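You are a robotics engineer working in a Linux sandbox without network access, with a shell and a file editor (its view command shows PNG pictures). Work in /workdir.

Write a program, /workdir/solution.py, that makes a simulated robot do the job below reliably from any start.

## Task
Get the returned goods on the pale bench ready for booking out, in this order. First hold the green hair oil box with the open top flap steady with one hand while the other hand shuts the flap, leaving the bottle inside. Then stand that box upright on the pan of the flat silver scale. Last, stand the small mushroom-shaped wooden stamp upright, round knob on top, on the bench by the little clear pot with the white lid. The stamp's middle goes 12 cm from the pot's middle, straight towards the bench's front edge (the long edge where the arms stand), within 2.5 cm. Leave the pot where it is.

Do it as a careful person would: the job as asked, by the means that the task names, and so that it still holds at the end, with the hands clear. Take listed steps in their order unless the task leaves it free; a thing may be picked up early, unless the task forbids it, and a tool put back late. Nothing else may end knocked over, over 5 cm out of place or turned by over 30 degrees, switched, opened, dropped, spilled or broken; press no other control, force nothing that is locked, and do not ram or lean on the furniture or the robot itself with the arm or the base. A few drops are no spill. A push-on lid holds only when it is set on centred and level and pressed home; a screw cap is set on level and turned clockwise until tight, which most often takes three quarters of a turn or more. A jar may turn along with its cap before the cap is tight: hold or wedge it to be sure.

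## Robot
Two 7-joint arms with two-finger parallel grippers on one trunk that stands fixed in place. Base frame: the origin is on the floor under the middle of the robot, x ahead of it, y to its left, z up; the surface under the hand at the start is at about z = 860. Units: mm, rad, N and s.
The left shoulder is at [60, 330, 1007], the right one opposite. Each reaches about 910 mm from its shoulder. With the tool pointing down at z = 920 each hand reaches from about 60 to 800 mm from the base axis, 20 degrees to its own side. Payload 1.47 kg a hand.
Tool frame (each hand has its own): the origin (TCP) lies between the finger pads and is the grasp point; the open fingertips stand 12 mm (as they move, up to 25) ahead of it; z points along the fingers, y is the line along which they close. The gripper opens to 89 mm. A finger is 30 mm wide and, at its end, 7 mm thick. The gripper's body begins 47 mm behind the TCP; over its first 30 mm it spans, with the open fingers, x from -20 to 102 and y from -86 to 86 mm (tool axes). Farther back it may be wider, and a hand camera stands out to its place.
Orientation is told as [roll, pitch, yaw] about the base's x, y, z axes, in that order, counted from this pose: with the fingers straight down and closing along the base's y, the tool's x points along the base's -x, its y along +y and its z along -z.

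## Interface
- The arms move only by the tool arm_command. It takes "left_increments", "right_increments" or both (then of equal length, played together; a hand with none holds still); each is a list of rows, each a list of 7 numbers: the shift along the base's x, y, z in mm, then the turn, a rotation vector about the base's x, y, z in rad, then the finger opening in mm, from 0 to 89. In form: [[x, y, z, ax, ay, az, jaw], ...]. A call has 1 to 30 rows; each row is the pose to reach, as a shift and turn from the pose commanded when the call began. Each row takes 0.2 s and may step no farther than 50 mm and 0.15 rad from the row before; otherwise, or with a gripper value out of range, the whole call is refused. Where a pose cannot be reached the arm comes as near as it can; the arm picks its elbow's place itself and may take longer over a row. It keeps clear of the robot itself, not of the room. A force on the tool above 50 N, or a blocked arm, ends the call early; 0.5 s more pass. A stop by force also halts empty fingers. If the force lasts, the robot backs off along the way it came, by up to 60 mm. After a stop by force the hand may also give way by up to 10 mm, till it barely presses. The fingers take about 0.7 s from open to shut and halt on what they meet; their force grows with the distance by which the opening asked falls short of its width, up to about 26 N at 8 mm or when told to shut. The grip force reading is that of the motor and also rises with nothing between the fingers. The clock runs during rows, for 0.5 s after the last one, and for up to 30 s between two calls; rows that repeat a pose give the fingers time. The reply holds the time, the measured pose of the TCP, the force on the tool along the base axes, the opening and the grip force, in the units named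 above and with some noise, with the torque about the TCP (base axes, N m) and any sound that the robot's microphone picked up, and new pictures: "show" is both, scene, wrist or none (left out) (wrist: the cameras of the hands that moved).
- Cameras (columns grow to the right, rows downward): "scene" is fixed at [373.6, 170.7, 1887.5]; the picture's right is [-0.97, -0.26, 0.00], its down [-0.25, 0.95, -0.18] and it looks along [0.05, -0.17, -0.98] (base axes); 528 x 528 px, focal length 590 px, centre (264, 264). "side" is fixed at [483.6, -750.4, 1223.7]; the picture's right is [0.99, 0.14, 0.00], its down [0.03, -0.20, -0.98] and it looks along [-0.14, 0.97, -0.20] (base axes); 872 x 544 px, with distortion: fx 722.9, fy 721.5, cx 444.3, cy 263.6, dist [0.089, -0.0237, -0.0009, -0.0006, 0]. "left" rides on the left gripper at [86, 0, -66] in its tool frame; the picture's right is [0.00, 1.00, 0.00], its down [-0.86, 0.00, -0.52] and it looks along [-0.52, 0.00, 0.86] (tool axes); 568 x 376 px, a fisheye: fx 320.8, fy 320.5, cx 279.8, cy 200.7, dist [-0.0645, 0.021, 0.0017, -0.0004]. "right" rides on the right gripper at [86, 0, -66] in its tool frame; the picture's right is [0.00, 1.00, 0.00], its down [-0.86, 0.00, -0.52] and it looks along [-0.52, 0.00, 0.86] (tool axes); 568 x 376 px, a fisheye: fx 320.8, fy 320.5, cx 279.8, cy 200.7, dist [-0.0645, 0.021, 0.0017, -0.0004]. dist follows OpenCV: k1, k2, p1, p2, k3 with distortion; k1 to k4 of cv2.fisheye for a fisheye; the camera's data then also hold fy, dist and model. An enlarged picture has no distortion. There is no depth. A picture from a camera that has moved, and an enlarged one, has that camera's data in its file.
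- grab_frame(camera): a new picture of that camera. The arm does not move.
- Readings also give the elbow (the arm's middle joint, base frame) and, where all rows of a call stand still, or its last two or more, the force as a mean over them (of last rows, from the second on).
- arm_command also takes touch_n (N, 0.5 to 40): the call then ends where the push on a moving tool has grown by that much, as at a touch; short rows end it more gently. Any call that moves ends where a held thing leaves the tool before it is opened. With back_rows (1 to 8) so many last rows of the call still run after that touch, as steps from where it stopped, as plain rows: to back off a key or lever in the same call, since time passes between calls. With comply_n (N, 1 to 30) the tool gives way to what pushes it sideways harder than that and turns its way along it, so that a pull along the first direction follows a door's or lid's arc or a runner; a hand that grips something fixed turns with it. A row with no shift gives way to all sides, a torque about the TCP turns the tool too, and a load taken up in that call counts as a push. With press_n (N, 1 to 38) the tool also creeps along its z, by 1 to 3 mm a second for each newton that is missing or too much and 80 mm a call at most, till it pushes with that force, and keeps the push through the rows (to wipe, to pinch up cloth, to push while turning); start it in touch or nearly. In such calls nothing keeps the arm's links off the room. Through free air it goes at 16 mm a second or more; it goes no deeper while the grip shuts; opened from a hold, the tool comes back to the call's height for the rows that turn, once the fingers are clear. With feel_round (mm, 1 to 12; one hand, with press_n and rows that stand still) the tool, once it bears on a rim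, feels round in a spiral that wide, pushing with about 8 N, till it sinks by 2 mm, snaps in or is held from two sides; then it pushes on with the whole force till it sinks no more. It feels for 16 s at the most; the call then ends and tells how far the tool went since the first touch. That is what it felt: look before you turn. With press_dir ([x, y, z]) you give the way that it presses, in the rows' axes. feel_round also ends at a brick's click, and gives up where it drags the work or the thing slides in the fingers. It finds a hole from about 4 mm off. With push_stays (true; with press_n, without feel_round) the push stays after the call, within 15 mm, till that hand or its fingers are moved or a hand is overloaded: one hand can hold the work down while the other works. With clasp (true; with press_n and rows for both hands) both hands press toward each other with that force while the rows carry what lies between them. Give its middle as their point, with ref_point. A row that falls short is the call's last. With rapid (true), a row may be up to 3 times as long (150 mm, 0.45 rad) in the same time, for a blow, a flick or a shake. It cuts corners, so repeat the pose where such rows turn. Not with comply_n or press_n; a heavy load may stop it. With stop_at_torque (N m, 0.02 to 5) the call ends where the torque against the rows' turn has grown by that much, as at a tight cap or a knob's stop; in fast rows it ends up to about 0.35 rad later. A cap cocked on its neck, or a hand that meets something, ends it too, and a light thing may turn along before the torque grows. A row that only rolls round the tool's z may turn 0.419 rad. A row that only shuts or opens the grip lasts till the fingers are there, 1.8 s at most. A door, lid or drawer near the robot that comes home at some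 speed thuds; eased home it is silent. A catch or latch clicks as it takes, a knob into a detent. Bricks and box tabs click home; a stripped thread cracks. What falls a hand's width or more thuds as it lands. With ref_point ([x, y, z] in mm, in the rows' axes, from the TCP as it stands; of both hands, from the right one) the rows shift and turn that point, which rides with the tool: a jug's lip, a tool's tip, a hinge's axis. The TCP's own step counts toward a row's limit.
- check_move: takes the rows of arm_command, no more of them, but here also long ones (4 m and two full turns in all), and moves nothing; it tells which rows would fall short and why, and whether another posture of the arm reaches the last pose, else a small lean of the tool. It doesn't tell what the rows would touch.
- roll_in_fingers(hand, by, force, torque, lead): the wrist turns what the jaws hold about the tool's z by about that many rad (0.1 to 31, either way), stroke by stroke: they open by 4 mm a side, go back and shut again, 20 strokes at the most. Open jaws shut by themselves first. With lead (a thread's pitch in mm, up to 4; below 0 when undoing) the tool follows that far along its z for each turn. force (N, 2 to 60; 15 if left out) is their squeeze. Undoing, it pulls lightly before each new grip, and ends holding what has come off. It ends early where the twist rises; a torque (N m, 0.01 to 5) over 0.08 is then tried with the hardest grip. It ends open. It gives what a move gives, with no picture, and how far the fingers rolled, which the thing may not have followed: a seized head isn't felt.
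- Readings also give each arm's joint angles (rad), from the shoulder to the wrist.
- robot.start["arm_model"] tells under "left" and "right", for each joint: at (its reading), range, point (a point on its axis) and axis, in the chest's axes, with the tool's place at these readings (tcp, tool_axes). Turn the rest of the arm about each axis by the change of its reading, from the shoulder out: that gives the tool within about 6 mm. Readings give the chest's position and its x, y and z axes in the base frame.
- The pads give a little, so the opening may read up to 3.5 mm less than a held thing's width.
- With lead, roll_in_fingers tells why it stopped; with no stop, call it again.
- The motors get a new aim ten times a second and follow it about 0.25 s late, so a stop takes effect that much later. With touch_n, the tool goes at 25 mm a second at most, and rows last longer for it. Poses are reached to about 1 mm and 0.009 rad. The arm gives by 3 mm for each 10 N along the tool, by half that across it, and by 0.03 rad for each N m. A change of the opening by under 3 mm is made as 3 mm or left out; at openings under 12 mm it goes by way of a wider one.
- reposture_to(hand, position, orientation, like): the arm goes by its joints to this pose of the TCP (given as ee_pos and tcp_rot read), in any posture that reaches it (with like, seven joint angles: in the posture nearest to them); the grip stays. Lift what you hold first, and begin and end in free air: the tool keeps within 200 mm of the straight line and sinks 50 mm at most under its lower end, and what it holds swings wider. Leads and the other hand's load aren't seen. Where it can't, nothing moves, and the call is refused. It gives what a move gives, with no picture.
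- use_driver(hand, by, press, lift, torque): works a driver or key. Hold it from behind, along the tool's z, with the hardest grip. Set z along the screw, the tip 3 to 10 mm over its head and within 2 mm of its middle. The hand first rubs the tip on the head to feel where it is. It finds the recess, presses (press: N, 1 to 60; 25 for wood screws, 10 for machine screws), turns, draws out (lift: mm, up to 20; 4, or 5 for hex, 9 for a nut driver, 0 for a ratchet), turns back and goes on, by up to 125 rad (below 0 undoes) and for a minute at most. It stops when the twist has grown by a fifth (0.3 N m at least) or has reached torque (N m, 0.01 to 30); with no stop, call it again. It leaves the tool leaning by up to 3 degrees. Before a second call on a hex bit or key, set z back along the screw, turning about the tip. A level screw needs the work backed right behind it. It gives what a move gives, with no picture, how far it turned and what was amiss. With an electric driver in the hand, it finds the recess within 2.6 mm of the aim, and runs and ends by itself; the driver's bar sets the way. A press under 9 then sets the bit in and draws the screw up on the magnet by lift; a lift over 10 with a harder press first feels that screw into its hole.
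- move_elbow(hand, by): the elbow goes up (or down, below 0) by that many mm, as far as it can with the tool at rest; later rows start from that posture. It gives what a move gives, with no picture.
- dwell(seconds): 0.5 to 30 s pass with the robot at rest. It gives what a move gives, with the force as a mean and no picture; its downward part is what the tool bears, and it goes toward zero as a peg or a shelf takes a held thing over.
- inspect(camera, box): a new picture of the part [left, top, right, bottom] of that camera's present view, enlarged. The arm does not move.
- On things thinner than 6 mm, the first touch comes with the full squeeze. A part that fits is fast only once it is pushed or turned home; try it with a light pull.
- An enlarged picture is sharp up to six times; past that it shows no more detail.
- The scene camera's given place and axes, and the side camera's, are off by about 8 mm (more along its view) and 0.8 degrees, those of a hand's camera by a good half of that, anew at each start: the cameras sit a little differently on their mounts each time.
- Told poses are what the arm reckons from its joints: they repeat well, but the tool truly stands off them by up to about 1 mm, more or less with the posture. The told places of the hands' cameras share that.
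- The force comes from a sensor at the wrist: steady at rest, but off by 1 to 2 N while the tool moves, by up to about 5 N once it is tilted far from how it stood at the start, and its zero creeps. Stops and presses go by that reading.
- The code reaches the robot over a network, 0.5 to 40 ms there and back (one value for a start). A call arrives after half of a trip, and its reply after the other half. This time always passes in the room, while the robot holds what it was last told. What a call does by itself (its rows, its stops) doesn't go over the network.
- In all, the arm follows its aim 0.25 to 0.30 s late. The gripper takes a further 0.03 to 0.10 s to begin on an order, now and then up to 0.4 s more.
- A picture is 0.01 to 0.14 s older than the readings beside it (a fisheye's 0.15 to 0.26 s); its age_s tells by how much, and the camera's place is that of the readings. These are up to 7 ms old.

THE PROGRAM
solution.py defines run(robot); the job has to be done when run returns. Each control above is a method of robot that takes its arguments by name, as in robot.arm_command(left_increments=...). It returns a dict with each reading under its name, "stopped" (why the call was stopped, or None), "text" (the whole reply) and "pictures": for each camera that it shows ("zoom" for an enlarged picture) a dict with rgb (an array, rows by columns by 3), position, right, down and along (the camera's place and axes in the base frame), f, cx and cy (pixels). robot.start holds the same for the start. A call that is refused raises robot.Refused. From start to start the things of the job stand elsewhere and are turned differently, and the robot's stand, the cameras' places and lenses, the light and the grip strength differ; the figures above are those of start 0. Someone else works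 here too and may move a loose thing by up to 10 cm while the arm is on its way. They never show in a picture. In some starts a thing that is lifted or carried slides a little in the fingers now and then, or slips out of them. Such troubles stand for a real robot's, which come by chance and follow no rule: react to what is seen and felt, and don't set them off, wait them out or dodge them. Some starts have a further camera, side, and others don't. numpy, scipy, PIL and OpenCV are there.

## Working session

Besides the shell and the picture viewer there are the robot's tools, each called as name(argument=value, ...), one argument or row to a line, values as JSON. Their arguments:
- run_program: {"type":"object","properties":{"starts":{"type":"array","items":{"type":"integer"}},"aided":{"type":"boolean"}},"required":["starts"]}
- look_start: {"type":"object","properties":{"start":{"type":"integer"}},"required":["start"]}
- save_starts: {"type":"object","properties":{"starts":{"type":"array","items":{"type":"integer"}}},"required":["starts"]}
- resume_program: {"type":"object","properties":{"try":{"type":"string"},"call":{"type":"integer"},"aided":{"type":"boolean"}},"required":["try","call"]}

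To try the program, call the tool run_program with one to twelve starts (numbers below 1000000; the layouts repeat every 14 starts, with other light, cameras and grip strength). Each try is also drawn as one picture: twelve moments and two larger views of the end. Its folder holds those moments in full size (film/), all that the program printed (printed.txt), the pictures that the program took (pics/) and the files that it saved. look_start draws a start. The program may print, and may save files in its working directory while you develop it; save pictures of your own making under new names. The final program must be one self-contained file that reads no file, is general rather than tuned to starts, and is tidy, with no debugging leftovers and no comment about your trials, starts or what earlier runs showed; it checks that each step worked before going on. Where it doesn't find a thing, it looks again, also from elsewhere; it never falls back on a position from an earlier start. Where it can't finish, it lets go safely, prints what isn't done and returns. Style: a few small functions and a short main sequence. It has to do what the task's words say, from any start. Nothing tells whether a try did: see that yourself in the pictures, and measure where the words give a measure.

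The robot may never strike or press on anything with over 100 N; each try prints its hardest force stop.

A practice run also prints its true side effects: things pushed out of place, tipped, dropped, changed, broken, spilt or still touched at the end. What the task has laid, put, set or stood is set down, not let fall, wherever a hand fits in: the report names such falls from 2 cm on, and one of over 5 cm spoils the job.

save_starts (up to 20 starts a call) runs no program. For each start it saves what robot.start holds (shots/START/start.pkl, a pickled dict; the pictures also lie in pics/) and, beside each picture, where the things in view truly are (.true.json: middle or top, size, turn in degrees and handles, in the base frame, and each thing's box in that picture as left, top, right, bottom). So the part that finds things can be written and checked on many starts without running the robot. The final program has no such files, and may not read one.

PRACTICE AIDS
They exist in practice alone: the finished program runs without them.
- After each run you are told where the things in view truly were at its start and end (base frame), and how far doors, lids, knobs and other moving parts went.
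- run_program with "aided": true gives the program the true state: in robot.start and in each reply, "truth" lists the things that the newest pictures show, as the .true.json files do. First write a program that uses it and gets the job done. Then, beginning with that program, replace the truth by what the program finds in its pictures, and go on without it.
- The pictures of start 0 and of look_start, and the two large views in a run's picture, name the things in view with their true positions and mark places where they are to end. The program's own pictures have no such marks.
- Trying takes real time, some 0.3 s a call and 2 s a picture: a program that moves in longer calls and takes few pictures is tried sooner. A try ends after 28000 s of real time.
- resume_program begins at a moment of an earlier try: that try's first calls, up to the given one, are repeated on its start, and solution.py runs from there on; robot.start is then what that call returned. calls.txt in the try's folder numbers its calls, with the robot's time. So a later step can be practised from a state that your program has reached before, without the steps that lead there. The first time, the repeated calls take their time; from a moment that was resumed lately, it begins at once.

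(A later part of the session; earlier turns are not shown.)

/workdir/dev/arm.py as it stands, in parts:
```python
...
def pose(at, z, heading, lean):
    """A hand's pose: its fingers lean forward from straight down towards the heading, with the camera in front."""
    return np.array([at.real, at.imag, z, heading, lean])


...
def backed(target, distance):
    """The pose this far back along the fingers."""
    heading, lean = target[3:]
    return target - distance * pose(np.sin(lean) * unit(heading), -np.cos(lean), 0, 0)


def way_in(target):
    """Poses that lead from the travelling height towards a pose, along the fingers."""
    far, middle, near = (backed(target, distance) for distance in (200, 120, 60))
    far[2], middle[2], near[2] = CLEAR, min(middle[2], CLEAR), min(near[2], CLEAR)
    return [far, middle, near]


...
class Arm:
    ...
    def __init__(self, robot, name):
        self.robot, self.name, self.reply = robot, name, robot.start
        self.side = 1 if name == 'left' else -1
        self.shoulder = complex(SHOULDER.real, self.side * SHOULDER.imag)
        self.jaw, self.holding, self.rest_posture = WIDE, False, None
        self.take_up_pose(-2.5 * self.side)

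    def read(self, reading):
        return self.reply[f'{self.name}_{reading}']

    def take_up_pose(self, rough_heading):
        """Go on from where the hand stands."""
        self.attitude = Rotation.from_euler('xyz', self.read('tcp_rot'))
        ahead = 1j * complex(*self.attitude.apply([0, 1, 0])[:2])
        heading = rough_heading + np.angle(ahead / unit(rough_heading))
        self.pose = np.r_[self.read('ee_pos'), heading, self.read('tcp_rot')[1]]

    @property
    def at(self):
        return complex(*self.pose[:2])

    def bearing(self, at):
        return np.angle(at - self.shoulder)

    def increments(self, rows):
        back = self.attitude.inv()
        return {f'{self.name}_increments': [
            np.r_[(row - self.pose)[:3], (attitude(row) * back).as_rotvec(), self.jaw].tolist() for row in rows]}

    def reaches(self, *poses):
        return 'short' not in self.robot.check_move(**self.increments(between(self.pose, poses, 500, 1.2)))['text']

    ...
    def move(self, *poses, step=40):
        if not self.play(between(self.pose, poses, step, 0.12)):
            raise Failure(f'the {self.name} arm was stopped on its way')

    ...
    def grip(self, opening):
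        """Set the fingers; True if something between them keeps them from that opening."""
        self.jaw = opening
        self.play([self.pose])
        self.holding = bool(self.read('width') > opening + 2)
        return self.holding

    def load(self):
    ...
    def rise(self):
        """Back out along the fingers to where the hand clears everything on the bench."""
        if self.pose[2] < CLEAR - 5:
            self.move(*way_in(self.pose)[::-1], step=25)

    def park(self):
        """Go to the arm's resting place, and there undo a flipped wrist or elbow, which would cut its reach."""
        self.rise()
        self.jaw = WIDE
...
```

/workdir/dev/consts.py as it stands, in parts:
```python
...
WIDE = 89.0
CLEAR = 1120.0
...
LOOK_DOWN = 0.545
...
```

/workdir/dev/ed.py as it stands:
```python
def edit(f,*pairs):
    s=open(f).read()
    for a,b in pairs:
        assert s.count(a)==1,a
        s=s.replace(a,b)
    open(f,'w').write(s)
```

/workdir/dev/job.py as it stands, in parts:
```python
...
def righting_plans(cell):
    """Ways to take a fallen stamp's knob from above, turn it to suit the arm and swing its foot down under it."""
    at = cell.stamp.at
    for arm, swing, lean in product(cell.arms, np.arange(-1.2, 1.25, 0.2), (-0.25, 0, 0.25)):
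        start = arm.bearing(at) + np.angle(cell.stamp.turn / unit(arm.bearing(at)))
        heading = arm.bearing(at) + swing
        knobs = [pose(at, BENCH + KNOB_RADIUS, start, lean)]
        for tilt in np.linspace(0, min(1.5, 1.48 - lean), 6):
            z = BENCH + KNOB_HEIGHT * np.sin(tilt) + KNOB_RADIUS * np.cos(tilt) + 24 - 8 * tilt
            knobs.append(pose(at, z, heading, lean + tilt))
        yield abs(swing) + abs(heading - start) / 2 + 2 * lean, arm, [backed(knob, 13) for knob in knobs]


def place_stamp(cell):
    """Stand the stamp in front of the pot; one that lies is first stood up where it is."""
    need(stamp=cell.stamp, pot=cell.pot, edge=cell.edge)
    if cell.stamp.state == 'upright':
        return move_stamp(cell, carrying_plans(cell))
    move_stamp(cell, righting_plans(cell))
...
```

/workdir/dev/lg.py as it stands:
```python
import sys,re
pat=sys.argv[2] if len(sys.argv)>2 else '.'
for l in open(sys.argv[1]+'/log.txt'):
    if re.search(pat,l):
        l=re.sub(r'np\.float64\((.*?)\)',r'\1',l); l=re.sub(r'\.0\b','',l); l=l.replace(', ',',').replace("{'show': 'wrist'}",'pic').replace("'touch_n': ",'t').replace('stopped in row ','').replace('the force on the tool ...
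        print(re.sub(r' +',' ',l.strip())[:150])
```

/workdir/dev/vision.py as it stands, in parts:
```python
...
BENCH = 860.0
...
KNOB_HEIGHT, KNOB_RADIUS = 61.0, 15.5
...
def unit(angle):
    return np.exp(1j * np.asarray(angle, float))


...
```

```bash
cd /workdir && cat dev/vision.py; cat dev/shim.py dev/exp3.py build.sh
```

```text
from collections import namedtuple
from contextlib import suppress
from functools import partial
from itertools import chain, product

import cv2
import numpy as np
from scipy.spatial.transform import Rotation

# Places on the bench are complex numbers x + iy (mm); a turn is a complex number of length 1.
BENCH = 860.0
BOX_LENGTH, BOX_WIDTH, BOX_HEIGHT = 56.0, 45.0, 152.0
SCALE_LENGTH, SCALE_WIDTH, SCALE_HEIGHT = 220.0, 170.0, 18.0
PAN_TOP = BENCH + SCALE_HEIGHT
PAN, DISPLAY, TARE = 18, -84, -86 - 55j
POT_RADIUS, POT_HEIGHT = 25.5, 43.0
KNOB_HEIGHT, KNOB_RADIUS = 61.0, 15.5
PIXEL = 2.0

Thing = namedtuple('Thing', 'at turn score state floor', defaults=(None, BENCH))


def unit(angle):
    return np.exp(1j * np.asarray(angle, float))


def circle(radius, count=24):
    return radius * unit(np.linspace(0, 2 * np.pi, count + 1))


def rectangle(length, width, rounding=0.0):
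    corners = [complex(x * (length / 2 - rounding), y * (width / 2 - rounding)) + rounding * unit(np.pi / 2 * (k + part))
               for k, (x, y) in enumerate([(1, 1), (-1, 1), (-1, -1), (1, -1)]) for part in np.linspace(0, 1, 4)]
    return np.array(corners + corners[:1])


def trace(*lines):
    """Evenly spaced points along the polylines, and the doubled direction of each point's normal."""
    points, normals = [], []
    for line in lines:
        run = np.r_[0, np.cumsum(abs(np.diff(line)) + 1e-9)]
        spaced = np.interp(np.linspace(0, run[-1], int(run[-1] / PIXEL) + 2), run, line)
        points.append((spaced[1:] + spaced[:-1]) / 2)
        normals.append(-unit(2 * np.angle(np.diff(spaced))))
    return np.concatenate(points), np.concatenate(normals)


def gap(points, thing, length, width):
    """How far points lie outside a thing's rectangle; negative inside."""
    local = (points - thing.at) / thing.turn
    x, y = abs(local.real) - length / 2, abs(local.imag) - width / 2
    return np.hypot(np.maximum(x, 0), np.maximum(y, 0)) + np.minimum(np.maximum(x, y), 0)


def project(pic, at, z):
    """Columns and rows at which a picture shows these points."""
    rays = np.stack([at.real, at.imag, np.full(at.shape, z)], -1) - pic['position']
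    x, y, depth = (rays @ np.array(pic[axis]) for axis in ('right', 'down', 'along'))
    slope = (x + 1j * y) / np.maximum(depth, 1)
    r = abs(slope) + 1e-9
    if pic.get('model') == 'fisheye':
        slope *= np.arctan(r) / r * np.polyval([*pic['dist'][::-1], 1], np.arctan(r) ** 2)
    elif 'dist' in pic:
        slope *= np.polyval([pic['dist'][1], pic['dist'][0], 1], r ** 2)
    columns, rows = pic['cx'] + pic['f'] * slope.real, pic['cy'] + pic.get('fy', pic['f']) * slope.imag
    return np.float32(columns - 0.5), np.float32(rows - 0.5)


class View:
    """A picture laid flat on the level plane at height z: its colours relative to the bench, and its edges."""

    def __init__(self, pic, z, centre, radius, blur=0.7):
        self.eye, self.eye_z, self.z = complex(*pic['position'][:2]), pic['position'][2], z
        self.corner = centre - radius * (1 + 1j)
        size = int(2 * radius / PIXEL)
        fine = (np.arange(2 * size) - 0.5) * PIXEL / 2
        image = np.dstack([pic['rgb'], np.ones(pic['rgb'].shape[:2])]).astype(np.float32)
        flat = cv2.remap(image, *project(pic, self.corner + fine + 1j * fine[:, None], z), cv2.INTER_LINEAR)
        flat = cv2.resize(flat, (size, size), interpolation=cv2.INTER_AREA)
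        self.seen = cv2.erode(flat[..., 3], np.ones((7, 7))) > 0.99
        pixels = pic['rgb'][::4, ::4].reshape(-1, 3)
        shade = pixels.sum(1)
        bench = np.median(pixels[shade >= np.median(shade)], axis=0)
        self.red, self.green, self.blue = np.moveaxis(np.log((flat[..., :3] + 15) / (bench + 15)), 2, 0) * self.seen
        self.light = (self.red + self.green + self.blue) / 3
        self.greenness, self.redness = self.green - (self.red + self.blue) / 2, self.red - self.blue
        layers = cv2.GaussianBlur(np.dstack([self.light, 2.5 * self.greenness, self.redness]), (0, 0), blur)
        down, across = np.gradient(layers, axis=(0, 1))
        squared = (across + 1j * down) ** 2
        energy = abs(squared).sum(2)
        strongest = cv2.dilate(energy, np.ones((5, 5)))
        inner, grain = cv2.erode(np.uint8(self.seen), np.ones((7, 7))), (0.01 / blur) ** 2
        self.contrast = inner * np.sqrt(energy)
        self.edges = inner * squared.sum(2) / np.sqrt((energy + grain) * (strongest + grain))

    def cast(self, at, z):
        """Where points at height z appear on this plane."""
        return self.eye + (at - self.eye) * (self.eye_z - self.z) / (self.eye_z - z)

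    def sample(self, layer, at):
        cell = (np.asarray(at) - self.corner) / PIXEL
        rows, columns = (np.clip(np.rint(part).astype(int), 0, len(layer) - 1) for part in (cell.imag, cell.real))
        return layer[rows, columns]

    def median(self, layer, at):
        return np.median(self.sample(layer, at))

    def support(self, points, normals):
        """How well the picture's edges follow each point of a traced line, up to 1."""
        return (self.sample(self.edges, points) * normals.conj()).real

    def shows(self, *lines):
        """How well the picture's edges follow these polylines, given a little play."""
        points, normals = trace(*lines)
        return max(self.support(points + play, normals).mean() for play in [0, *circle(2.2, 8)])

    def outlines(self, shapes, angles, count):
        """The places and turns at which one of these closed lines fits the edges best."""
        reach = int(max(abs(shape).max() for shape in shapes) / PIXEL) + 2
        parts = [np.float32(self.edges.real), np.float32(self.edges.imag)]
        best, turns = np.zeros(self.seen.shape), np.ones(self.seen.shape, complex)
        for (points, normals), turn in product(map(trace, shapes), unit(np.radians(angles))):
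            cells = points * turn / PIXEL + reach * (1 + 1j)
            kernel = np.zeros((2 * reach + 1,) * 2, complex)
            np.add.at(kernel, (np.rint(cells.imag).astype(int), np.rint(cells.real).astype(int)), normals * turn ** 2)
            fit = sum(cv2.filter2D(part, -1, np.float32(weights), borderType=cv2.BORDER_CONSTANT)
                      for part, weights in zip(parts, (kernel.real, kernel.imag))) / len(points)
            turns[fit > best] = turn
            best = np.maximum(best, fit)
        rows, columns = np.nonzero((best == cv2.dilate(best, np.ones((7, 7)))) & (best > 0.3))
        order = np.argsort(-best[rows, columns])[:count]
        return [Thing(self.corner + PIXEL * complex(column, row), turns[row, column], best[row, column])
                for row, column in zip(rows[order], columns[order])]


def best_of(things, least):
    return max((thing for thing in things if thing.score > least), key=lambda thing: thing.score, default=None)


def flap_evidence(view, box):
    """How clearly a raised flap shows on the side 1j * box.turn, over the opening or by its edges beyond the rim."""
    covered = np.mean(view.sample(view.light, box.at + box.turn * (np.linspace(-22, 22, 12) + 17j)) > -0.7)
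    raised, evidence = BOX_WIDTH * np.array([0, 1, 1, 0]), []
    for angle in np.radians(np.arange(60, 150, 2)):
        corners = BOX_LENGTH / 2 * np.array([-1, -1, 1, 1]) + 1j * (BOX_WIDTH / 2 - raised * np.cos(angle))
        points, normals = trace(view.cast(box.at + box.turn * corners, view.z + raised * np.sin(angle)))
        beyond = gap(points, box, BOX_LENGTH, BOX_WIDTH) > 4
        evidence.append(np.mean(beyond * (view.support(points, normals) - 0.2)))
    return covered + max(evidence)


def find_box(pic, centre, radius, floors=(BENCH, PAN_TOP)):
    """The box by its top: dark round a cap when open, green when shut. A raised flap's hinge is at 1j * turn."""
    shapes = [size * rectangle(BOX_LENGTH, BOX_WIDTH) for size in (0.95, 1, 1.05)]
    margin = trace(rectangle(BOX_LENGTH - 9, BOX_WIDTH - 9))[0]
    views = {floor: View(pic, floor + BOX_HEIGHT, centre, radius + BOX_LENGTH) for floor in floors}
    found = []
    for floor, view in views.items():
        for box in view.outlines(shapes, range(-90, 90, 3), 60):
            inside = box.at + box.turn * margin
            dark = np.mean(view.sample(view.light, inside) < -0.8)
            if dark > 0.4 and view.shows(view.cast(box.at + circle(12), view.z - 8)) > 0.45:
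                found.append(box._replace(state='open', floor=floor, score=box.score + 0.1))
            elif 0 < view.median(view.greenness, inside) < 0.18 and view.median(view.green - view.red, inside) > 0.035:
                found.append(box._replace(state='shut' if dark < 0.15 else 'open', floor=floor))
    box = best_of(found, 0.47)
    return box and max(box, box._replace(turn=-box.turn), key=lambda way: flap_evidence(views[box.floor], way))


def find_scale(pic, centre, radius):
    """The scale by its outline; the display and the tare button mark its near end."""
    view = View(pic, PAN_TOP, centre, radius + SCALE_LENGTH / 2, blur=1.1)
    found = []
    shapes = [rectangle(SCALE_LENGTH - less, SCALE_WIDTH - less, 22) for less in (1, 7)]
    for scale in view.outlines(shapes, range(-90, 90, 2), 3):
        marks = {turn: view.shows(scale.at + turn * (DISPLAY + rectangle(26, 60)), scale.at + turn * (TARE + circle(9)))
                 for turn in (scale.turn, -scale.turn)}
        turn = max(marks, key=marks.get)
        if marks[turn] > 0.2:
            found.append(scale._replace(turn=turn))
    return best_of(found, 0.55)


def find_pot(pic, centre, radius):
    """The pot by its round white lid."""
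    view = View(pic, BENCH + POT_HEIGHT, centre, radius)
    found = []
    for pot in view.outlines([circle(POT_RADIUS)], [0], 8):
        lid = pot.at + circle(POT_RADIUS / 2)
        if view.median(view.light, lid) > -0.15 and abs(view.median(view.redness, lid)) < 0.2:
            found.append(pot)
    return best_of(found, 0.6)


def stamp_parts(tipping):
    """Base, neck and knob of a stamp tipped over by this rotation vector, as (places, heights) about its knob."""
    def rings(*levels):
        return [(z, point) for z, radius in levels for point in circle(radius, 12)]
    parts = ([(z, point) for z in (3, 18) for point in rectangle(30, 60)], rings((18, 8), (42, 7)),
             rings((42, 7), (54, 13.5), (62, KNOB_RADIUS), (70, 13.5), (76, 7)))
    parts = [Rotation.from_rotvec(tipping).apply([(point.real, point.imag, z - KNOB_HEIGHT) for z, point in part])
             for part in parts]
    knob = BENCH + (KNOB_RADIUS if any(tipping) else KNOB_HEIGHT)
    return [(part[:, 0] + 1j * part[:, 1], part[:, 2] + knob) for part in parts]


def fit_stamp(view, blob, parts, turn):
    """Lay a stamp's shadow over a blob of the view; gives the knob's place and how well the two overlap."""
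    def middle(mask):
        return PIXEL * np.mean(columns + 1j * rows) if len(rows) else 0

    left, top, width, height = cv2.boundingRect(blob)
    blob = np.pad(blob[top:top + height, left:left + width], 30)
    corner = view.corner + PIXEL * complex(left - 30, top - 30)
    at = corner + middle(blob)
    for _ in range(3):
        shadow = np.zeros_like(blob)
        for places, heights in parts:
            cells = (view.cast(at + turn * places, heights) - corner) / PIXEL
            cv2.fillConvexPoly(shadow, cv2.convexHull(np.int32(16 * np.c_[cells.real, cells.imag])), 1, shift=4)
        at += middle(blob) - middle(shadow)
    return Thing(at, turn, (shadow & blob).sum() / (shadow | blob).sum())


def stamp_blobs(view):
    """Patches of a stamp's size and colour: of its wood alone, and with its red rubber and white label."""
    warm = abs(view.red - view.green - 0.38) < 0.23
    wood, with_rubber = (np.uint8(warm & (view.green - view.blue > least)) for least in (0.12, -0.1))
    label = cv2.dilate(with_rubber, np.ones((15, 15))) & (view.light > 0.12)
    for mask in (wood, cv2.morphologyEx(with_rubber | label, cv2.MORPH_CLOSE, np.ones((7, 7)))):
        count, numbers, sizes, _ = cv2.connectedComponentsWithStats(mask)
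        yield from (np.uint8(numbers == number) for number in range(1, count)
                    if 1200 < sizes[number, cv2.CC_STAT_AREA] * PIXEL ** 2 < 5500)


def find_stamp(pic, centre, radius):
    """The stamp by its colour and shape, upright or lying; a lying one's knob points along turn."""
    view = View(pic, BENCH + 20, centre, radius + KNOB_HEIGHT)
    postures = [('upright', stamp_parts([0, 0, 0]), 1), ('lying', stamp_parts([0, np.pi / 2, 0]), 1),
                ('lying', stamp_parts([1.92, 0, 0]), 1j)]
    found = [fit_stamp(view, blob, parts, turn * way)._replace(state=state, turn=turn) for blob in stamp_blobs(view)
             for state, parts, way in postures for turn in unit(np.radians(np.arange(0, 360, 8)))]
    return best_of([stamp for stamp in found if abs(stamp.at - centre) < radius], 0.7)


def find_outlines(pic, centre, radius):
    """Points on the outlines of whatever is on the bench round a place."""
    view = View(pic, BENCH, centre, radius, blur=1.1)
    rows, columns = np.nonzero(view.contrast > 0.05)
    return view.corner + PIXEL * (columns + 1j * rows)[::5]


def find_edge(pic, centre, radius):
    """The bench's front edge, a long step from dark to pale ahead of the robot; turn points out over it."""
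    view = View(pic, BENCH, centre, radius)
    light = np.where(view.seen, view.light, np.nan)
    turns, offsets = unit(np.radians(np.arange(-40, 41))), np.arange(150, 450, 3)
    lines = offsets[:, None] + 1j * np.arange(-350, 351, 10)
    inside, outside = (view.sample(light, turns[:, None, None] * (lines + side)) for side in (4, -4))
    fit = np.mean((abs(inside) < 0.4) & (inside - outside > 0.2), axis=2)
    turn, offset = np.unravel_index(fit.argmax(), fit.shape)
    return best_of([Thing(turns[turn] * offsets[offset], -turns[turn], fit.max())], 0.45)


# ---- development shim
import pickle, json
LOG = open('log.txt', 'w')
def log(*a): print(*a, file=LOG, flush=True)
TRUTH = {}
def _note(r):
    for t in r.get('truth', []):
        o = TRUTH.get(t['name'])
        k = lambda t: (t.get('centre', t.get('top')), t.get('yaw'), t.get('tilt'), t.get('now'))
        if o and k(o) != k(t) and t['name'] != 'hair oil flask': log('      *', t['name'], k(t))
        TRUTH[t['name']] = t
_play = Arm.play
def play(s, rows, **kw):
    ok = _play(s, rows, **kw); n = s.reply; h = s.name
    log(h[0], n['clock'], rows[-1].round(2).tolist(), 'j', round(s.jaw), 'at', n[h + '_ee_pos'], 'F', n.get(h + '_mean force', n[h + '_force']), 'w', n[h + '_width'], n[h + '_grasp_force'], kw or '', '' if ok else 'STOP ' + str(n['stopped'])[:90], n.get('heard') or '')
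    _note(n)
    return ok
Arm.play = play
def _wrap(name):
    f = globals()[name]
    def g(pic, centre, radius, **kw):
        t = f(pic, centre, radius, **kw)
        log('   SEE', name, 'r', radius, 'cam', np.round(pic['position']).tolist(), t and ('%.2f' % t.score, round(t.at.real), round(t.at.imag), round(float(np.degrees(np.angle(t.turn)))), t.state, t.floor))
        return t
    globals()[name] = g
for _n in ('find_box', 'find_scale', 'find_pot', 'find_stamp', 'find_edge'): _wrap(_n)
def _step(name):
    f = globals()[name]
    def g(cell):
        log('STEP', name); r = f(cell); log('STEP end', name, r); print(name[:5] + ('' if r else '!'), end=' '); return r
    globals()[name] = g
for _n in ('shut_flap', 'weigh_box', 'place_stamp'): _step(_n)
_park = Arm.park
def park(s):
    t = s.reply['clock']; _park(s)
    if s.reply['clock'] != t: log('   PARK', s.name[0], np.round(s.read('joint angles'), 1).tolist())
Arm.park = park


# dev scenario: first put the stamp or the box elsewhere, then do the job
_run = run
def shift_stamp(cell, offset):
    goal = cell.box.at + offset
    class C(Cell): stamp_goal = goal
    cell.__class__ = C
    move_stamp(cell, carrying_plans(cell))
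    cell.__class__ = Cell
def shift_box(cell, by, turn):
    arm, box = cell.right, cell.box
    cell.left.park(); arm.park(); g = hold_pose(box)
    arm.move(*way_in(g)); arm.feel(g); arm.grip(50)
    arm.move(arm.height(g[2] + 8), g + pose(by, 8, turn, 0), step=8)
    arm.set_down()
def knock(cell, direction):
    arm, at = cell.left, cell.stamp.at
    cell.right.park(); arm.jaw = 0; h = 0
    tip = lambda d, z: pose(at + d * direction - 8, z, h, 0.35)
    arm.move(tip(-45, CLEAR)); arm.move(tip(-45, 945), step=20)
    arm.move(tip(35, 945), step=8); arm.rise()
def run(robot):
    cell = Cell(robot); cell.survey()
    key = min(LAY, key=lambda k: abs(LAY[k] - (cell.stamp.at - cell.box.at)) + 3 * abs(BASE[k] - cell.box.at))
    SCEN[key](cell); let_go(cell); log('STEP scenario set')
    class R:
        def __getattr__(s, n): return getattr(robot, n)
    r = R(); r.start = robot.dwell(seconds=0.5)
    _run(r)
LAY = {0: 254-65j, 1: 165+16j, 2: 273-92j, 3: 204-23j, 4: 215-29j, 5: 269-1j, 6: 204-53j, 7: 182, 8: 252-71j, 9: 310+108j, 10: 293-43j, 11: 296-94j, 12: 255+9j, 13: 204-14j}
BASE = {0: 410+100j, 1: 460+100j, 2: 460+100j, 3: 410+100j, 4: 460+100j, 5: 460+100j, 6: 410+50j, 7: 460+100j, 8: 460+150j, 9: 410+100j, 10: 410+150j, 11: 410+100j, 12: 460+100j, 13: 410+100j}
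SCEN = {8: lambda c: shift_stamp(c, 312 + 108j), 5: lambda c: shift_stamp(c, 315 + 112j),
        0: lambda c: knock(c, -1), 6: lambda c: knock(c, 1), 12: lambda c: knock(c, -1), 10: lambda c: knock(c, -1), 4: lambda c: knock(c, 1),
        11: lambda c: shift_box(c, 70 - 70j, 0.5), 2: lambda c: shift_box(c, -80 + 40j, -0.5), 9: lambda c: shift_box(c, 90, -0.3)}
#!/bin/bash
cd /workdir/dev && cat "$@" > ../solution.py
```

```bash
cd /workdir && ls runs | tail -20; python3 dev/lg.py runs/026_start230 'SEE|STEP|STOP|PARK|Trouble|could not' | tail -60
```

```text
018_start213
018_start215
019_start204
020_start204
021_start218
021_start221
021_start224
021_start226
021_start229
021_start230
022_start226
023_start226
024_start224
024_start230
024_start236
025_start224
025_start230
025_start236
026_start230
026_start234
SEE find_stamp r 400 cam [382,-179,1871] ('0.81',698,-2,0,'lying',860)
SEE find_stamp r 130 cam [698,-2,1222] ('0.87',678,-7,0,'lying',860)
SEE find_stamp r 130 cam [678,-6,1222] ('0.92',677,-8,0,'lying',860)
PARK r [-0.2,-1,0.1,2.3,0.2,1.3,-0.3]
SEE find_scale r 400 cam [382,-179,1871] ('0.84',596,198,0,None,860)
SEE find_scale r 130 cam [596,198,1222] ('0.90',584,196,0,None,860)
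PARK l [0,-1,0,2.3,0.1,1.3,-0.2]
SEE find_box r 400 cam [382,-179,1871] ('0.76',424,52,0,'open',860)
SEE find_box r 130 cam [424,52,1221] ('0.84',412,48,0,'open',860)
STEP shut_flap
SEE find_box r 50 cam [412,48,1222] ('0.81',412,50,0,'open',860)
SEE find_box r 50 cam [412,48,1222] ('0.81',412,50,0,'open',860)
SEE find_box r 50 cam [412,48,1221] ('0.82',412,50,0,'open',860)
l 122.5 [412,40,1029.5,0,0] j 0 at [412,39.9,1037.4] F [-0.5,0.3,1.1] w 0 21.5 {t6} STOP 16 (left hand): force; the thud
STEP end shut_flap True
PARK l [0.1,-1,0,2.3,0.1,1.3,-0.1]
SEE find_pot r 130 cam [544,-242,1222] ('0.88',544,-242,0,None,860)
SEE find_stamp r 130 cam [676,-8,1222] ('0.85',677,-7,0,'lying',860)
PARK r [-0.1,-1,0.1,2.3,0.2,1.3,-0.2]
SEE find_scale r 130 cam [585,196,1221] ('0.87',584,196,0,None,860)
SEE find_box r 130 cam [412,48,1221] ('0.82',412,46,0,'shut',860)
STEP weigh_box
SEE find_box r 50 cam [499,46,1186] ('0.80',412,46,-180,'shut',860)
SEE find_box r 50 cam [499,46,1173] ('0.79',412,46,0,'shut',860)
SEE find_box r 50 cam [498,46,1113] ('0.64',414,48,-3,'shut',860)
l 210.3 [602,196,976,-0.44,0] j 39 at [602.3,196.1,1014.8] F [0.1,0.1,-2] w 43.3 14.8 {t3} STOP 6 (left hand): force; the c
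STEP end weigh_box True
PARK l [-0,-1,0,2.3,0.1,1.3,-0.2]
SEE find_pot r 130 cam [544,-242,1221] ('0.89',544,-242,0,None,860)
SEE find_stamp r 130 cam [678,-7,1222] ('0.90',677,-8,0,'lying',860)
PARK r [-0.1,-1,0.1,2.3,0.2,1.3,-0.2]
SEE find_scale r 130 cam [584,196,1222] ('0.89',584,196,0,None,860)
SEE find_box r 130 cam [601,195,1221] ('0.75',608,208,-24,'shut',860)
STEP place_stamp
PARK l [-0,-1,0,2.3,0.1,1.3,-0.2]
SEE find_stamp r 50 cam [692,-9,1205] ('0.88',679,-5,0,'lying',860)
SEE find_stamp r 50 cam [712,-8,1090] ('0.89',678,-5,0,'lying',860)
SEE find_stamp r 50 cam [727,-8,1032] ('0.93',677,-5,0,'lying',860)
r 258.3 [665.83,-13.69,938.01,0.48,1.48] j 26 at [667.4,-13.1,952.3] F [0.7,0,-0.3] w 31.1 18.4 {t4} STOP 28 (right hand): the arm was blocked; the co
r 259.6 [667.4,-13.1,907.3,0.49,1.47] j 26 at [668.4,-13.3,954.8] F [0.8,-0.2,-0.1] w 31.1 17.8 {t3} STOP 5 (right hand): the arm was blocked (hand on
STEP end place_stamp False
SEE find_pot r 130 cam [544,-242,1220] ('0.89',544,-242,0,None,860)
SEE find_stamp r 130 cam [668,-13,1220] ('0.89',628,-52,-136,'lying',860)
SEE find_stamp r 130 cam [629,-52,1220] ('0.88',630,-51,-136,'lying',860)
PARK r [-0.2,-1,0.1,2.3,0.3,1.3,-0.3]
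SEE find_scale r 130 cam [583,195,1221] ('0.86',584,196,0,None,860)
SEE find_box r 130 cam [608,208,1222] ('0.73',608,208,-27,'shut',878)
STEP place_stamp
PARK l [-0,-1,0,2.3,0.1,1.3,-0.2]
SEE find_stamp r 50 cam [520,-158,1161] ('0.89',639,-45,-136,'lying',860)
SEE find_stamp r 50 cam [534,-144,1045] ('0.91',640,-44,-136,'lying',860)
SEE find_stamp r 50 cam [545,-134,988] ('0.92',641,-43,-136,'lying',860)
r 308.7 [618.99,-56.49,938.04,0.46,1.25] j 26 at [628.8,-52.1,920.7] F [-0.2,0,0] w 25.5 0 {t4} STOP 29 (right hand): the held thing left the tool; th
r 311.1 [628.8,-52.1,890,-0.5,-0.05] j 26 at [629.1,-52.1,907.8] F [0.3,-0.1,0.7] w 25.9 0.7 {t3} STOP 9 (right hand): force; the
r 316.1 [638.39,-57.2,1120,-0.5,-0.05] j 55 at [635.1,-57.7,1073.9] F [-0.1,-0.5,0.3] w 55.1 0 STOP None
r 316.8 [643.31,-62.27,1120,-0.51,-0.05] j 55 at [634.1,-57.5,1076.2] F [-0.1,0.1,-0.2] w 55.1 0.1 STOP None
r 317.6 [642.49,-62.16,1120,-0.51,-0.05] j 55 at [633.9,-57.8,1077] F [0.3,0.1,-0.2] w 55.1 0 STOP None
r 318.4 [642.29,-62.46,1120,-0.51,-0.05] j 55 at [633.7,-58.2,1079.2] F [0.5,0,-0.2] w 55.1 0 STOP None
r 319.1 [641.57,-62.57,1120,-0.51,-0.04] j 55 at [633.4,-58.1,1080.2] F [0.1,0,-0.4] w 55.1 0.1 STOP None
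r 319.9 [641.27,-62.47,1120,-0.51,-0.04] j 55 at [633.3,-58.1,1080.9] F [0.1,-0.1,-0.1] w 55.1 0 STOP None
```

```bash
cd /workdir && grep -n "blocked" runs/026_start230/log.txt | cut -c1-400; echo; awk 'NR>=0' runs/026_start230/log.txt | grep -n "" | sed -n '/258.3/,$p' | cut -c1-220 | head -60; grep -n "blocked" -r runs/026_start230/*.txt | cut -c1-500 | head; ls runs/026_start230
```

```text
244:r 258.3 [665.83, -13.69, 938.01, 0.48, 1.48] j 26 at [667.4, -13.1, 952.3] F [0.7, 0.0, -0.3] w 31.1 18.4 {'touch_n': 4} STOP stopped in row 28 (right hand): the arm was blocked; the commanded pose is now the measure 
246:r 259.6 [667.4, -13.1, 907.3, 0.49, 1.47] j 26 at [668.4, -13.3, 954.8] F [0.8, -0.2, -0.1] w 31.1 17.8 {'touch_n': 3} STOP stopped in row 5 (right hand): the arm was blocked (hand on something outside); the comman 

244:r 258.3 [665.83, -13.69, 938.01, 0.48, 1.48] j 26 at [667.4, -13.1, 952.3] F [0.7, 0.0, -0.3] w 31.1 18.4 {'touch_n': 4} STOP stopped in row 28 (right hand): the arm was blocked; the commanded pose is now the measure
245:      * rubber stamp ([674.0, -7.0, 937.0], -63.0, 19, None)
246:r 259.6 [667.4, -13.1, 907.3, 0.49, 1.47] j 26 at [668.4, -13.3, 954.8] F [0.8, -0.2, -0.1] w 31.1 17.8 {'touch_n': 3} STOP stopped in row 5 (right hand): the arm was blocked (hand on something outside); the comman 
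247:      * rubber stamp ([675.0, -7.0, 939.0], -63.0, 19, None)
248:r 260.9 [668.4, -13.3, 954.8, 0.49, 1.48] j 35 at [668.1, -13.7, 955.5] F [0.5, 0.0, 0.3] w 34.8 0.1   
249:      * rubber stamp ([649.0, -33.0, 876.0], -43.0, 89, None)
250:r 261.9 [668.4, -13.3, 954.8, 0.49, 1.48] j 60 at [668.1, -13.5, 953.5] F [0.57, -0.3, 0.21] w 59.6 0.0   
251:r 265.1 [492.46, -106.55, 1120.0, 0.49, 1.48] j 60 at [491.2, -106.8, 1118.7] F [0.9, -0.2, 0.1] w 59.6 0.1   
252:STEP end place_stamp False
253:r 267.5 [505.31, -249.03, 1120.0, 0.18, 0.55] j 89 at [505.1, -249.4, 1119.3] F [0.0, -0.5, 0.5] w 88.8 0.0   
254:r 268.2 [505.31, -249.03, 1120.0, 0.18, 0.55] j 89 at [505.0, -249.6, 1118.6] F [0.18, -0.03, 0.06] w 88.8 0.1 {'show': 'wrist'}  
255:   SEE find_pot r 130 cam [544.0, -242.0, 1220.0] ('0.89', 544, -242, 0, None, 860.0)
256:r 270.4 [632.53, -31.29, 1120.0, 0.48, 0.55] j 89 at [632.2, -31.7, 1118.2] F [-0.1, -0.3, 0.3] w 88.8 0.1   
257:r 271.2 [632.53, -31.29, 1120.0, 0.48, 0.55] j 89 at [632.4, -31.8, 1117.9] F [0.04, -0.14, 0.21] w 88.8 0.0 {'show': 'wrist'}  
258:   SEE find_stamp r 130 cam [668.0, -13.0, 1220.0] ('0.89', 628, -52, -136, 'lying', 860.0)
259:r 272.4 [593.13, -68.93, 1120.0, 0.46, 0.55] j 89 at [593.1, -69.9, 1118.5] F [0.8, 0.0, -0.3] w 88.8 0.0   
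260:r 273.1 [593.13, -68.93, 1120.0, 0.46, 0.55] j 89 at [593.1, -69.2, 1118.9] F [0.25, 0.04, 0.12] w 88.8 0.1 {'show': 'wrist'}  
261:   SEE find_stamp r 130 cam [629.0, -52.0, 1220.0] ('0.88', 630, -51, -136, 'lying', 860.0)
262:r 276.4 [350.0, -290.0, 1200.0, 0.2, 0.55] j 89 at [350.2, -289.7, 1198.3] F [0.3, 0.0, 0.1] w 88.8 0.1   
263:   PARK r [-0.2, -1.0, 0.1, 2.3, 0.3, 1.3, -0.3]
264:l 278.3 [545.9, 205.74, 1120.0, -0.25, 0.55] j 89 at [546.3, 205.7, 1119.0] F [0.1, 0.1, -0.5] w 88.8 0.0   
265:l 279.9 [545.9, 205.74, 1120.0, -0.25, 0.55] j 89 at [545.3, 205.6, 1119.9] F [-0.07, 0.01, -0.26] w 88.8 0.0 {'show': 'wrist'}  
266:   SEE find_scale r 130 cam [583.0, 195.0, 1221.0] ('0.86', 584, 196, 0, None, 860.0)
267:l 281.9 [569.61, 216.55, 1120.0, -0.22, 0.55] j 89 at [569.9, 216.7, 1120.4] F [0.2, 0.1, -0.5] w 88.8 0.3   
268:l 282.6 [569.61, 216.55, 1120.0, -0.22, 0.55] j 89 at [569.9, 216.9, 1120.4] F [0.0, 0.04, -0.22] w 88.8 0.0 {'show': 'wrist'}  
269:   SEE find_box r 130 cam [608.0, 208.0, 1222.0] ('0.73', 608, 208, -27, 'shut', 878.0)
270:STEP place_stamp
271:l 285.9 [350.0, 290.0, 1200.0, -0.2, 0.55] j 89 at [349.3, 290.2, 1199.5] F [0.1, 0.0, -0.5] w 88.8 0.0   
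272:   PARK l [-0.0, -1.0, 0.0, 2.3, 0.1, 1.3, -0.2]
273:r 291.1 [592.16, -87.68, 1120.0, -2.37, -0.25] j 66 at [592.5, -87.7, 1118.1] F [0.2, -0.1, -0.2] w 65.5 0.0   
274:r 291.9 [592.16, -87.68, 1120.0, -2.37, -0.25] j 66 at [592.6, -87.8, 1118.1] F [0.2, -0.08, -0.02] w 65.5 0.1 {'show': 'wrist'}  
275:   SEE find_stamp r 50 cam [520.0, -158.0, 1161.0] ('0.89', 639, -45, -136, 'lying', 860.0)
276:r 294.3 [606.4, -73.93, 1004.37, -2.37, -0.25] j 66 at [606.0, -73.8, 1002.5] F [0.4, 0.1, 0.1] w 65.5 0.0   
277:r 295.1 [606.4, -73.93, 1004.37, -2.37, -0.25] j 66 at [606.0, -73.8, 1002.6] F [0.28, -0.01, -0.04] w 65.5 0.1 {'show': 'wrist'}  
278:   SEE find_stamp r 50 cam [534.0, -144.0, 1045.0] ('0.91', 640, -44, -136, 'lying', 860.0)
279:r 296.4 [617.08, -63.62, 946.23, -2.37, -0.25] j 66 at [617.0, -64.3, 944.7] F [0.2, -0.4, 0.1] w 65.5 0.0   
280:r 297.2 [617.08, -63.62, 946.23, -2.37, -0.25] j 66 at [616.8, -64.0, 945.1] F [0.21, -0.2, 0.14] w 65.5 0.2 {'show': 'wrist'}  
281:   SEE find_stamp r 50 cam [545.0, -134.0, 988.0] ('0.92', 641, -43, -136, 'lying', 860.0)
282:r 300.3 [627.76, -53.3, 888.1, -2.37, -0.25] j 66 at [627.7, -53.7, 886.7] F [0.1, 0.0, 0.4] w 65.5 0.1 {'touch_n': 3}  
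283:r 302.4 [627.76, -53.3, 888.1, -2.37, -0.25] j 26 at [628.3, -53.5, 889.1] F [-0.46, -0.03, 1.99] w 31.1 16.0   
284:      * rubber stamp ([649.0, -31.0, 875.0], -46.0, 89, None)
285:r 308.7 [618.99, -56.49, 938.04, 0.46, 1.25] j 26 at [628.8, -52.1, 920.7] F [-0.2, 0.0, 0.0] w 25.5 0.0 {'touch_n': 4} STOP stopped in row 29 (right hand): the held thing left the tool; the commanded pose is now th 
286:      * rubber stamp ([611.0, -36.0, 876.0], 46.0, 89, None)
287:r 311.1 [628.8, -52.1, 890.0, -0.5, -0.05] j 26 at [629.1, -52.1, 907.8] F [0.3, -0.1, 0.7] w 25.9 0.7 {'touch_n': 3} STOP stopped in row 9 (right hand): the force on the tool changed by as much as was asked; the  
288:      * rubber stamp ([610.0, -36.0, 876.0], 47.0, 91, None)
289:r 312.4 [629.1, -52.1, 907.8, -0.5, -0.05] j 30 at [629.1, -52.0, 907.8] F [-0.2, -0.1, 0.1] w 30.0 0.1   
290:      * rubber stamp ([610.0, -35.0, 876.0], 47.0, 89, None)
291:r 313.5 [629.1, -52.1, 907.8, -0.5, -0.05] j 55 at [629.0, -52.0, 907.9] F [-0.08, -0.1, 0.18] w 55.1 0.1   
292:r 316.1 [638.39, -57.2, 1120.0, -0.5, -0.05] j 55 at [635.1, -57.7, 1073.9] F [-0.1, -0.5, 0.3] w 55.1 0.0  STOP None 
293:r 316.8 [643.31, -62.27, 1120.0, -0.51, -0.05] j 55 at [634.1, -57.5, 1076.2] F [-0.1, 0.1, -0.2] w 55.1 0.1  STOP None 
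294:r 317.6 [642.49, -62.16, 1120.0, -0.51, -0.05] j 55 at [633.9, -57.8, 1077.0] F [0.3, 0.1, -0.2] w 55.1 0.0  STOP None 
295:r 318.4 [642.29, -62.46, 1120.0, -0.51, -0.05] j 55 at [633.7, -58.2, 1079.2] F [0.5, 0.0, -0.2] w 55.1 0.0  STOP None 
296:r 319.1 [641.57, -62.57, 1120.0, -0.51, -0.04] j 55 at [633.4, -58.1, 1080.2] F [0.1, 0.0, -0.4] w 55.1 0.1  STOP None 
297:r 319.9 [641.27, -62.47, 1120.0, -0.51, -0.04] j 55 at [633.3, -58.1, 1080.9] F [0.1, -0.1, -0.1] w 55.1 0.0  STOP None 
runs/026_start230/log.txt:244:r 258.3 [665.83, -13.69, 938.01, 0.48, 1.48] j 26 at [667.4, -13.1, 952.3] F [0.7, 0.0, -0.3] w 31.1 18.4 {'touch_n': 4} STOP stopped in row 28 (right hand): the arm was blocked; the commanded pose is now the measure 
runs/026_start230/log.txt:246:r 259.6 [667.4, -13.1, 907.3, 0.49, 1.47] j 26 at [668.4, -13.3, 954.8] F [0.8, -0.2, -0.1] w 31.1 17.8 {'touch_n': 3} STOP stopped in row 5 (right hand): the arm was blocked (hand on something outside); the comman 
calls.txt
film
film.png
log.txt
pics
printed.txt
solution.py
```

```bash
cd /workdir && cp -r dev old/dev_before_final && cat dev/ed.py && cd dev && python3 - <<'E'
from ed import edit
edit('arm.py',
("""        self.jaw, self.holding, self.rest_posture = WIDE, False, None
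""","""        self.jaw, self.rest_posture = WIDE, None
"""),
("""    def bearing(self, at):
""","""    @property
    def holding(self):
        return bool(self.read('width') > self.jaw + 2)

    def bearing(self, at):
"""),
("""        self.holding = bool(self.read('width') > opening + 2)
        return self.holding
""","""        return self.holding
"""),
("""        if self.pose[2] < CLEAR - 5:
            self.move(*way_in(self.pose)[::-1], step=25)
""","""        if self.pose[2] < CLEAR - 5:
            far, middle, near = way_in(self.pose)
            if not self.reaches(near, middle, far):
                far[3:] = self.bearing(self.at), LOOK_DOWN
            self.move(near, middle, far, step=25)
"""))
edit('job.py',
('''    """Ways to take a fallen stamp's knob from above, turn it to suit the arm and swing its foot down under it."""
    at = cell.stamp.at
    for arm, swing, lean in product(cell.arms, np.arange(-1.2, 1.25, 0.2), (-0.25, 0, 0.25)):
        start = arm.bearing(at) + np.angle(cell.stamp.turn / unit(arm.bearing(at)))
        heading = arm.bearing(at) + swing
        knobs = [pose(at, BENCH + KNOB_RADIUS, start, lean)]
        for tilt in np.linspace(0, min(1.5, 1.48 - lean), 6):
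            z = BENCH + KNOB_HEIGHT * np.sin(tilt) + KNOB_RADIUS * np.cos(tilt) + 24 - 8 * tilt
            knobs.append(pose(at, z, heading, lean + tilt))
        yield abs(swing) + abs(heading - start) / 2 + 2 * lean, arm, [backed(knob, 13) for knob in knobs]
''','''    """Ways to take a fallen stamp's knob from above, turn it to suit the arm and swing its foot down under it.

    One that lies too far off for that is drawn nearer instead.
    """
    at = cell.stamp.at
    for arm, swing, lean in product(cell.arms, np.arange(-1.2, 1.25, 0.2), (-0.25, 0, 0.3, 0.6)):
        start = arm.bearing(at) + np.angle(cell.stamp.turn / unit(arm.bearing(at)))
        heading = arm.bearing(at) + swing
        knobs = [pose(at, BENCH + KNOB_RADIUS, start, lean)]
        if lean > 0:
            knobs.append(pose(at - 90 * unit(heading), BENCH + KNOB_RADIUS + 12, heading, lean))
        else:
            for tilt in np.linspace(0, 1.25 - lean, 6):
                z = BENCH + KNOB_HEIGHT * np.sin(tilt) + KNOB_RADIUS * np.cos(tilt) + 24 - 8 * tilt
                knobs.append(pose(at, z, heading, lean + tilt))
        yield abs(swing) + abs(heading - start) / 2 + 2 * lean + 3 * (lean > 0), arm, [backed(knob, 13) for knob in knobs]
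'''))
E
cd .. && ./build.sh vision.py consts.py arm.py job.py shim.py exp3.py && python3 -c "import solution" && rm -f log.txt
```

```text
def edit(f,*pairs):
    s=open(f).read()
    for a,b in pairs:
        assert s.count(a)==1,a
        s=s.replace(a,b)
    open(f,'w').write(s)
```

run_program(
  starts=[230,224,228],
  aided=true,
)

```text
start 230: the program ran to its end; ended at 726 s after 1033 calls; force stops 0; side effects: stamp tipped; picture: runs/027_start230/film.png
truly, at the start (base frame, mm): returned hair oil box middle [410.0, 50.0, 936.0], turned 0.0 degrees; hair oil box flap middle [410.0, 76.0, 1037.0], turned to 100.0 degrees (shut 0.0, open 160.0); check scale pan top [598.0, 200.0, 878.0], turned -90.0 degrees; rubber stamp middle [614.0, -3.0, 899.0], turned -90.0 degrees; bench front strip top [370.0, -100.0, 860.0], turned -90.0 degrees; hair oil flask middle [410.0, 50.0, 933.0], turned 0.0 degrees; check scale tare button middle [494.0, 145.0, 879.0], slid to -0.0 (shut 0.0, open 2.0); check scale middle [580.0, 200.0, 869.0], turned -90.0 degrees
truly, at the end (base frame, mm): returned hair oil box middle [601.0, 196.0, 954.0], turned -26.0 degrees; hair oil box flap middle [600.0, 194.0, 1030.0], turned to -0.0 degrees (shut 0.0, open 160.0); check scale pan top [598.0, 200.0, 878.0], turned -90.0 degrees; rubber stamp middle [627.0, -44.0, 876.0], turned -158.0 degrees; bench front strip top [370.0, -100.0, 860.0], turned -90.0 degrees; sample pot lid middle [550.0, -240.0, 897.0], turned -90.0 degrees; hair oil flask middle [600.0, 196.0, 951.0], turned -26.0 degrees; check scale tare button middle [494.0, 145.0, 879.0], slid to -0.0 (shut 0.0, open 2.0); sample pot middle [550.0, -240.0, 880.0], turned -90.0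 degrees; return slip card middle [440.0, 450.0, 860.0], turned -90.0 degrees; check scale middle [580.0, 200.0, 869.0], turned -90.0 degrees; old yellow offer ticket middle [580.0, 370.0, 860.0], turned -102.0 degrees
truly, parts that move: hair oil box flap turns from 0 (shut) to 160 (open) degrees: 100 at the start, -0 to 100 on the way, -0 at the end; check scale tare button slides from 0 (shut) to 2 (open) mm: -0 at the start, -0 to -0 on the way, -0 at the end; copper brown shampoo bottle pump slides from 0 (shut) to 8 (open) mm: -0 at the start, -0 to -0 on the way, -0 at the end; slate blue tester bottle pump slides from 0 (shut) to 8 (open) mm: -0 at the start, -0 to -0 on the way, -0 at the end; green print key slides from 0 (shut) to 4 (open) mm: -0 at the start, -0 to -0 on the way, -0 at the end; ticket station power switch turns from -8 (shut) to 8 (open) degrees: 8 at the start, 8 to 8 on the way, 8 at the end; ticket roll lid turns from 0 (shut) to 105 (open) degrees: -0 at the start, -0 to -0 on the way, -0 at the end
shut_ weigh place! place! place! place! place! place! place! place! place! place! place! place! Not done: standing the stamp by the pot.

start 224: the program ran to its end; ended at 379 s after 240 calls; force stops 0; side effects: none; picture: runs/027_start224/film.png
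truly, at the start (base frame, mm): returned hair oil box middle [410.0, 100.0, 936.0], turned 0.0 degrees; hair oil box flap middle [410.0, 126.0, 1037.0], turned to 100.0 degrees (shut 0.0, open 160.0); check scale pan top [598.0, 250.0, 878.0], turned -90.0 degrees; rubber stamp middle [664.0, 35.0, 899.0], turned -90.0 degrees; bench front strip top [370.0, -50.0, 860.0], turned -90.0 degrees; hair oil flask middle [410.0, 100.0, 933.0], turned 0.0 degrees; sample pot lid middle [550.0, -190.0, 897.0], turned -90.0 degrees; sample pot middle [550.0, -190.0, 880.0], turned -90.0 degrees; check scale tare button middle [494.0, 195.0, 879.0], slid to -0.0 (shut 0.0, open 2.0)
truly, at the end (base frame, mm): returned hair oil box middle [597.0, 254.0, 954.0], turned -25.0 degrees; hair oil box flap middle [596.0, 252.0, 1030.0], turned to -0.0 degrees (shut 0.0, open 160.0); check scale pan top [598.0, 250.0, 878.0], turned -90.0 degrees; rubber stamp middle [432.0, -192.0, 899.0], turned 71.0 degrees; bench front strip top [370.0, -50.0, 860.0], turned -90.0 degrees; hair oil flask middle [597.0, 254.0, 951.0], turned -24.0 degrees; check scale tare button middle [494.0, 195.0, 879.0], slid to -0.0 (shut 0.0, open 2.0); sample pot lid middle [550.0, -190.0, 897.0], turned -90.0 degrees; sample pot middle [550.0, -190.0, 880.0], turned -90.0 degrees; check scale middle [580.0, 250.0, 869.0], turned -90.0 degrees; return slip card middle [440.0, 500.0, 860.0], turned -90.0 degrees; old yellow offer ticket middle [580.0, 420.0, 860.0], turned -102.0 degrees
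truly, parts that move: hair oil box flap turns from 0 (shut) to 160 (open) degrees: 100 at the start, -0 to 100 on the way, -0 at the end; check scale tare button slides from 0 (shut) to 2 (open) mm: -0 at the start, -0 to -0 on the way, -0 at the end; slate blue tester bottle pump slides from 0 (shut) to 8 (open) mm: -0 at the start, -0 to -0 on the way, -0 at the end; copper brown shampoo bottle pump slides from 0 (shut) to 8 (open) mm: -0 at the start, -0 to -0 on the way, -0 at the end; green print key slides from 0 (shut) to 4 (open) mm: -0 at the start, -0 to -0 on the way, -0 at the end; ticket station power switch turns from -8 (shut) to 8 (open) degrees: 8 at the start, 8 to 8 on the way, 8 at the end; ticket roll lid turns from 0 (shut) to 105 (open) degrees: -0 at the start, -0 to -0 on the way, -0 at the end
shut_ weigh place! place! place Done.

start 228: the program ran to its end; ended at 737 s after 982 calls; force stops 0; side effects: stamp tipped; picture: runs/027_start228/film.png
truly, at the start (base frame, mm): returned hair oil box middle [460.0, 100.0, 936.0], turned 0.0 degrees; hair oil box flap middle [460.0, 126.0, 1037.0], turned to 100.0 degrees (shut 0.0, open 160.0); check scale pan top [648.0, 250.0, 878.0], turned -90.0 degrees; rubber stamp middle [675.0, 71.0, 899.0], turned -90.0 degrees; bench front strip top [420.0, -50.0, 860.0], turned -90.0 degrees; hair oil flask middle [460.0, 100.0, 933.0], turned 0.0 degrees; check scale tare button middle [544.0, 195.0, 879.0], slid to -0.0 (shut 0.0, open 2.0)
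truly, at the end (base frame, mm): returned hair oil box middle [647.0, 254.0, 954.0], turned -24.0 degrees; hair oil box flap middle [646.0, 252.0, 1030.0], turned to -0.0 degrees (shut 0.0, open 160.0); check scale pan top [648.0, 250.0, 878.0], turned -90.0 degrees; rubber stamp middle [711.0, 96.0, 876.0], turned -63.0 degrees; bench front strip top [420.0, -50.0, 860.0], turned -90.0 degrees; check scale tare button middle [544.0, 195.0, 879.0], slid to -0.0 (shut 0.0, open 2.0); sample pot lid middle [600.0, -190.0, 897.0], turned -90.0 degrees; sample pot middle [600.0, -190.0, 880.0], turned -90.0 degrees; return slip card middle [490.0, 500.0, 860.0], turned -90.0 degrees; check scale middle [630.0, 250.0, 869.0], turned -90.0 degrees
truly, parts that move: hair oil box flap turns from 0 (shut) to 160 (open) degrees: 100 at the start, -0 to 100 on the way, -0 at the end; check scale tare button slides from 0 (shut) to 2 (open) mm: -0 at the start, -0 to -0 on the way, -0 at the end; copper brown shampoo bottle pump slides from 0 (shut) to 8 (open) mm: -0 at the start, -0 to -0 on the way, -0 at the end; slate blue tester bottle pump slides from 0 (shut) to 8 (open) mm: -0 at the start, -0 to -0 on the way, -0 at the end; green print key slides from 0 (shut) to 4 (open) mm: -0 at the start, -0 to -0 on the way, -0 at the end; ticket roll lid turns from 0 (shut) to 105 (open) degrees: -0 at the start, -0 to -0 on the way, -0 at the end; ticket station power switch turns from -8 (shut) to 8 (open) degrees: 8 at the start, 8 to 8 on the way, 8 at the end
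shut_ weigh place! place! place! place! place! place! place! place! place! place! place! place! Not done: standing the stamp by the pot.
```

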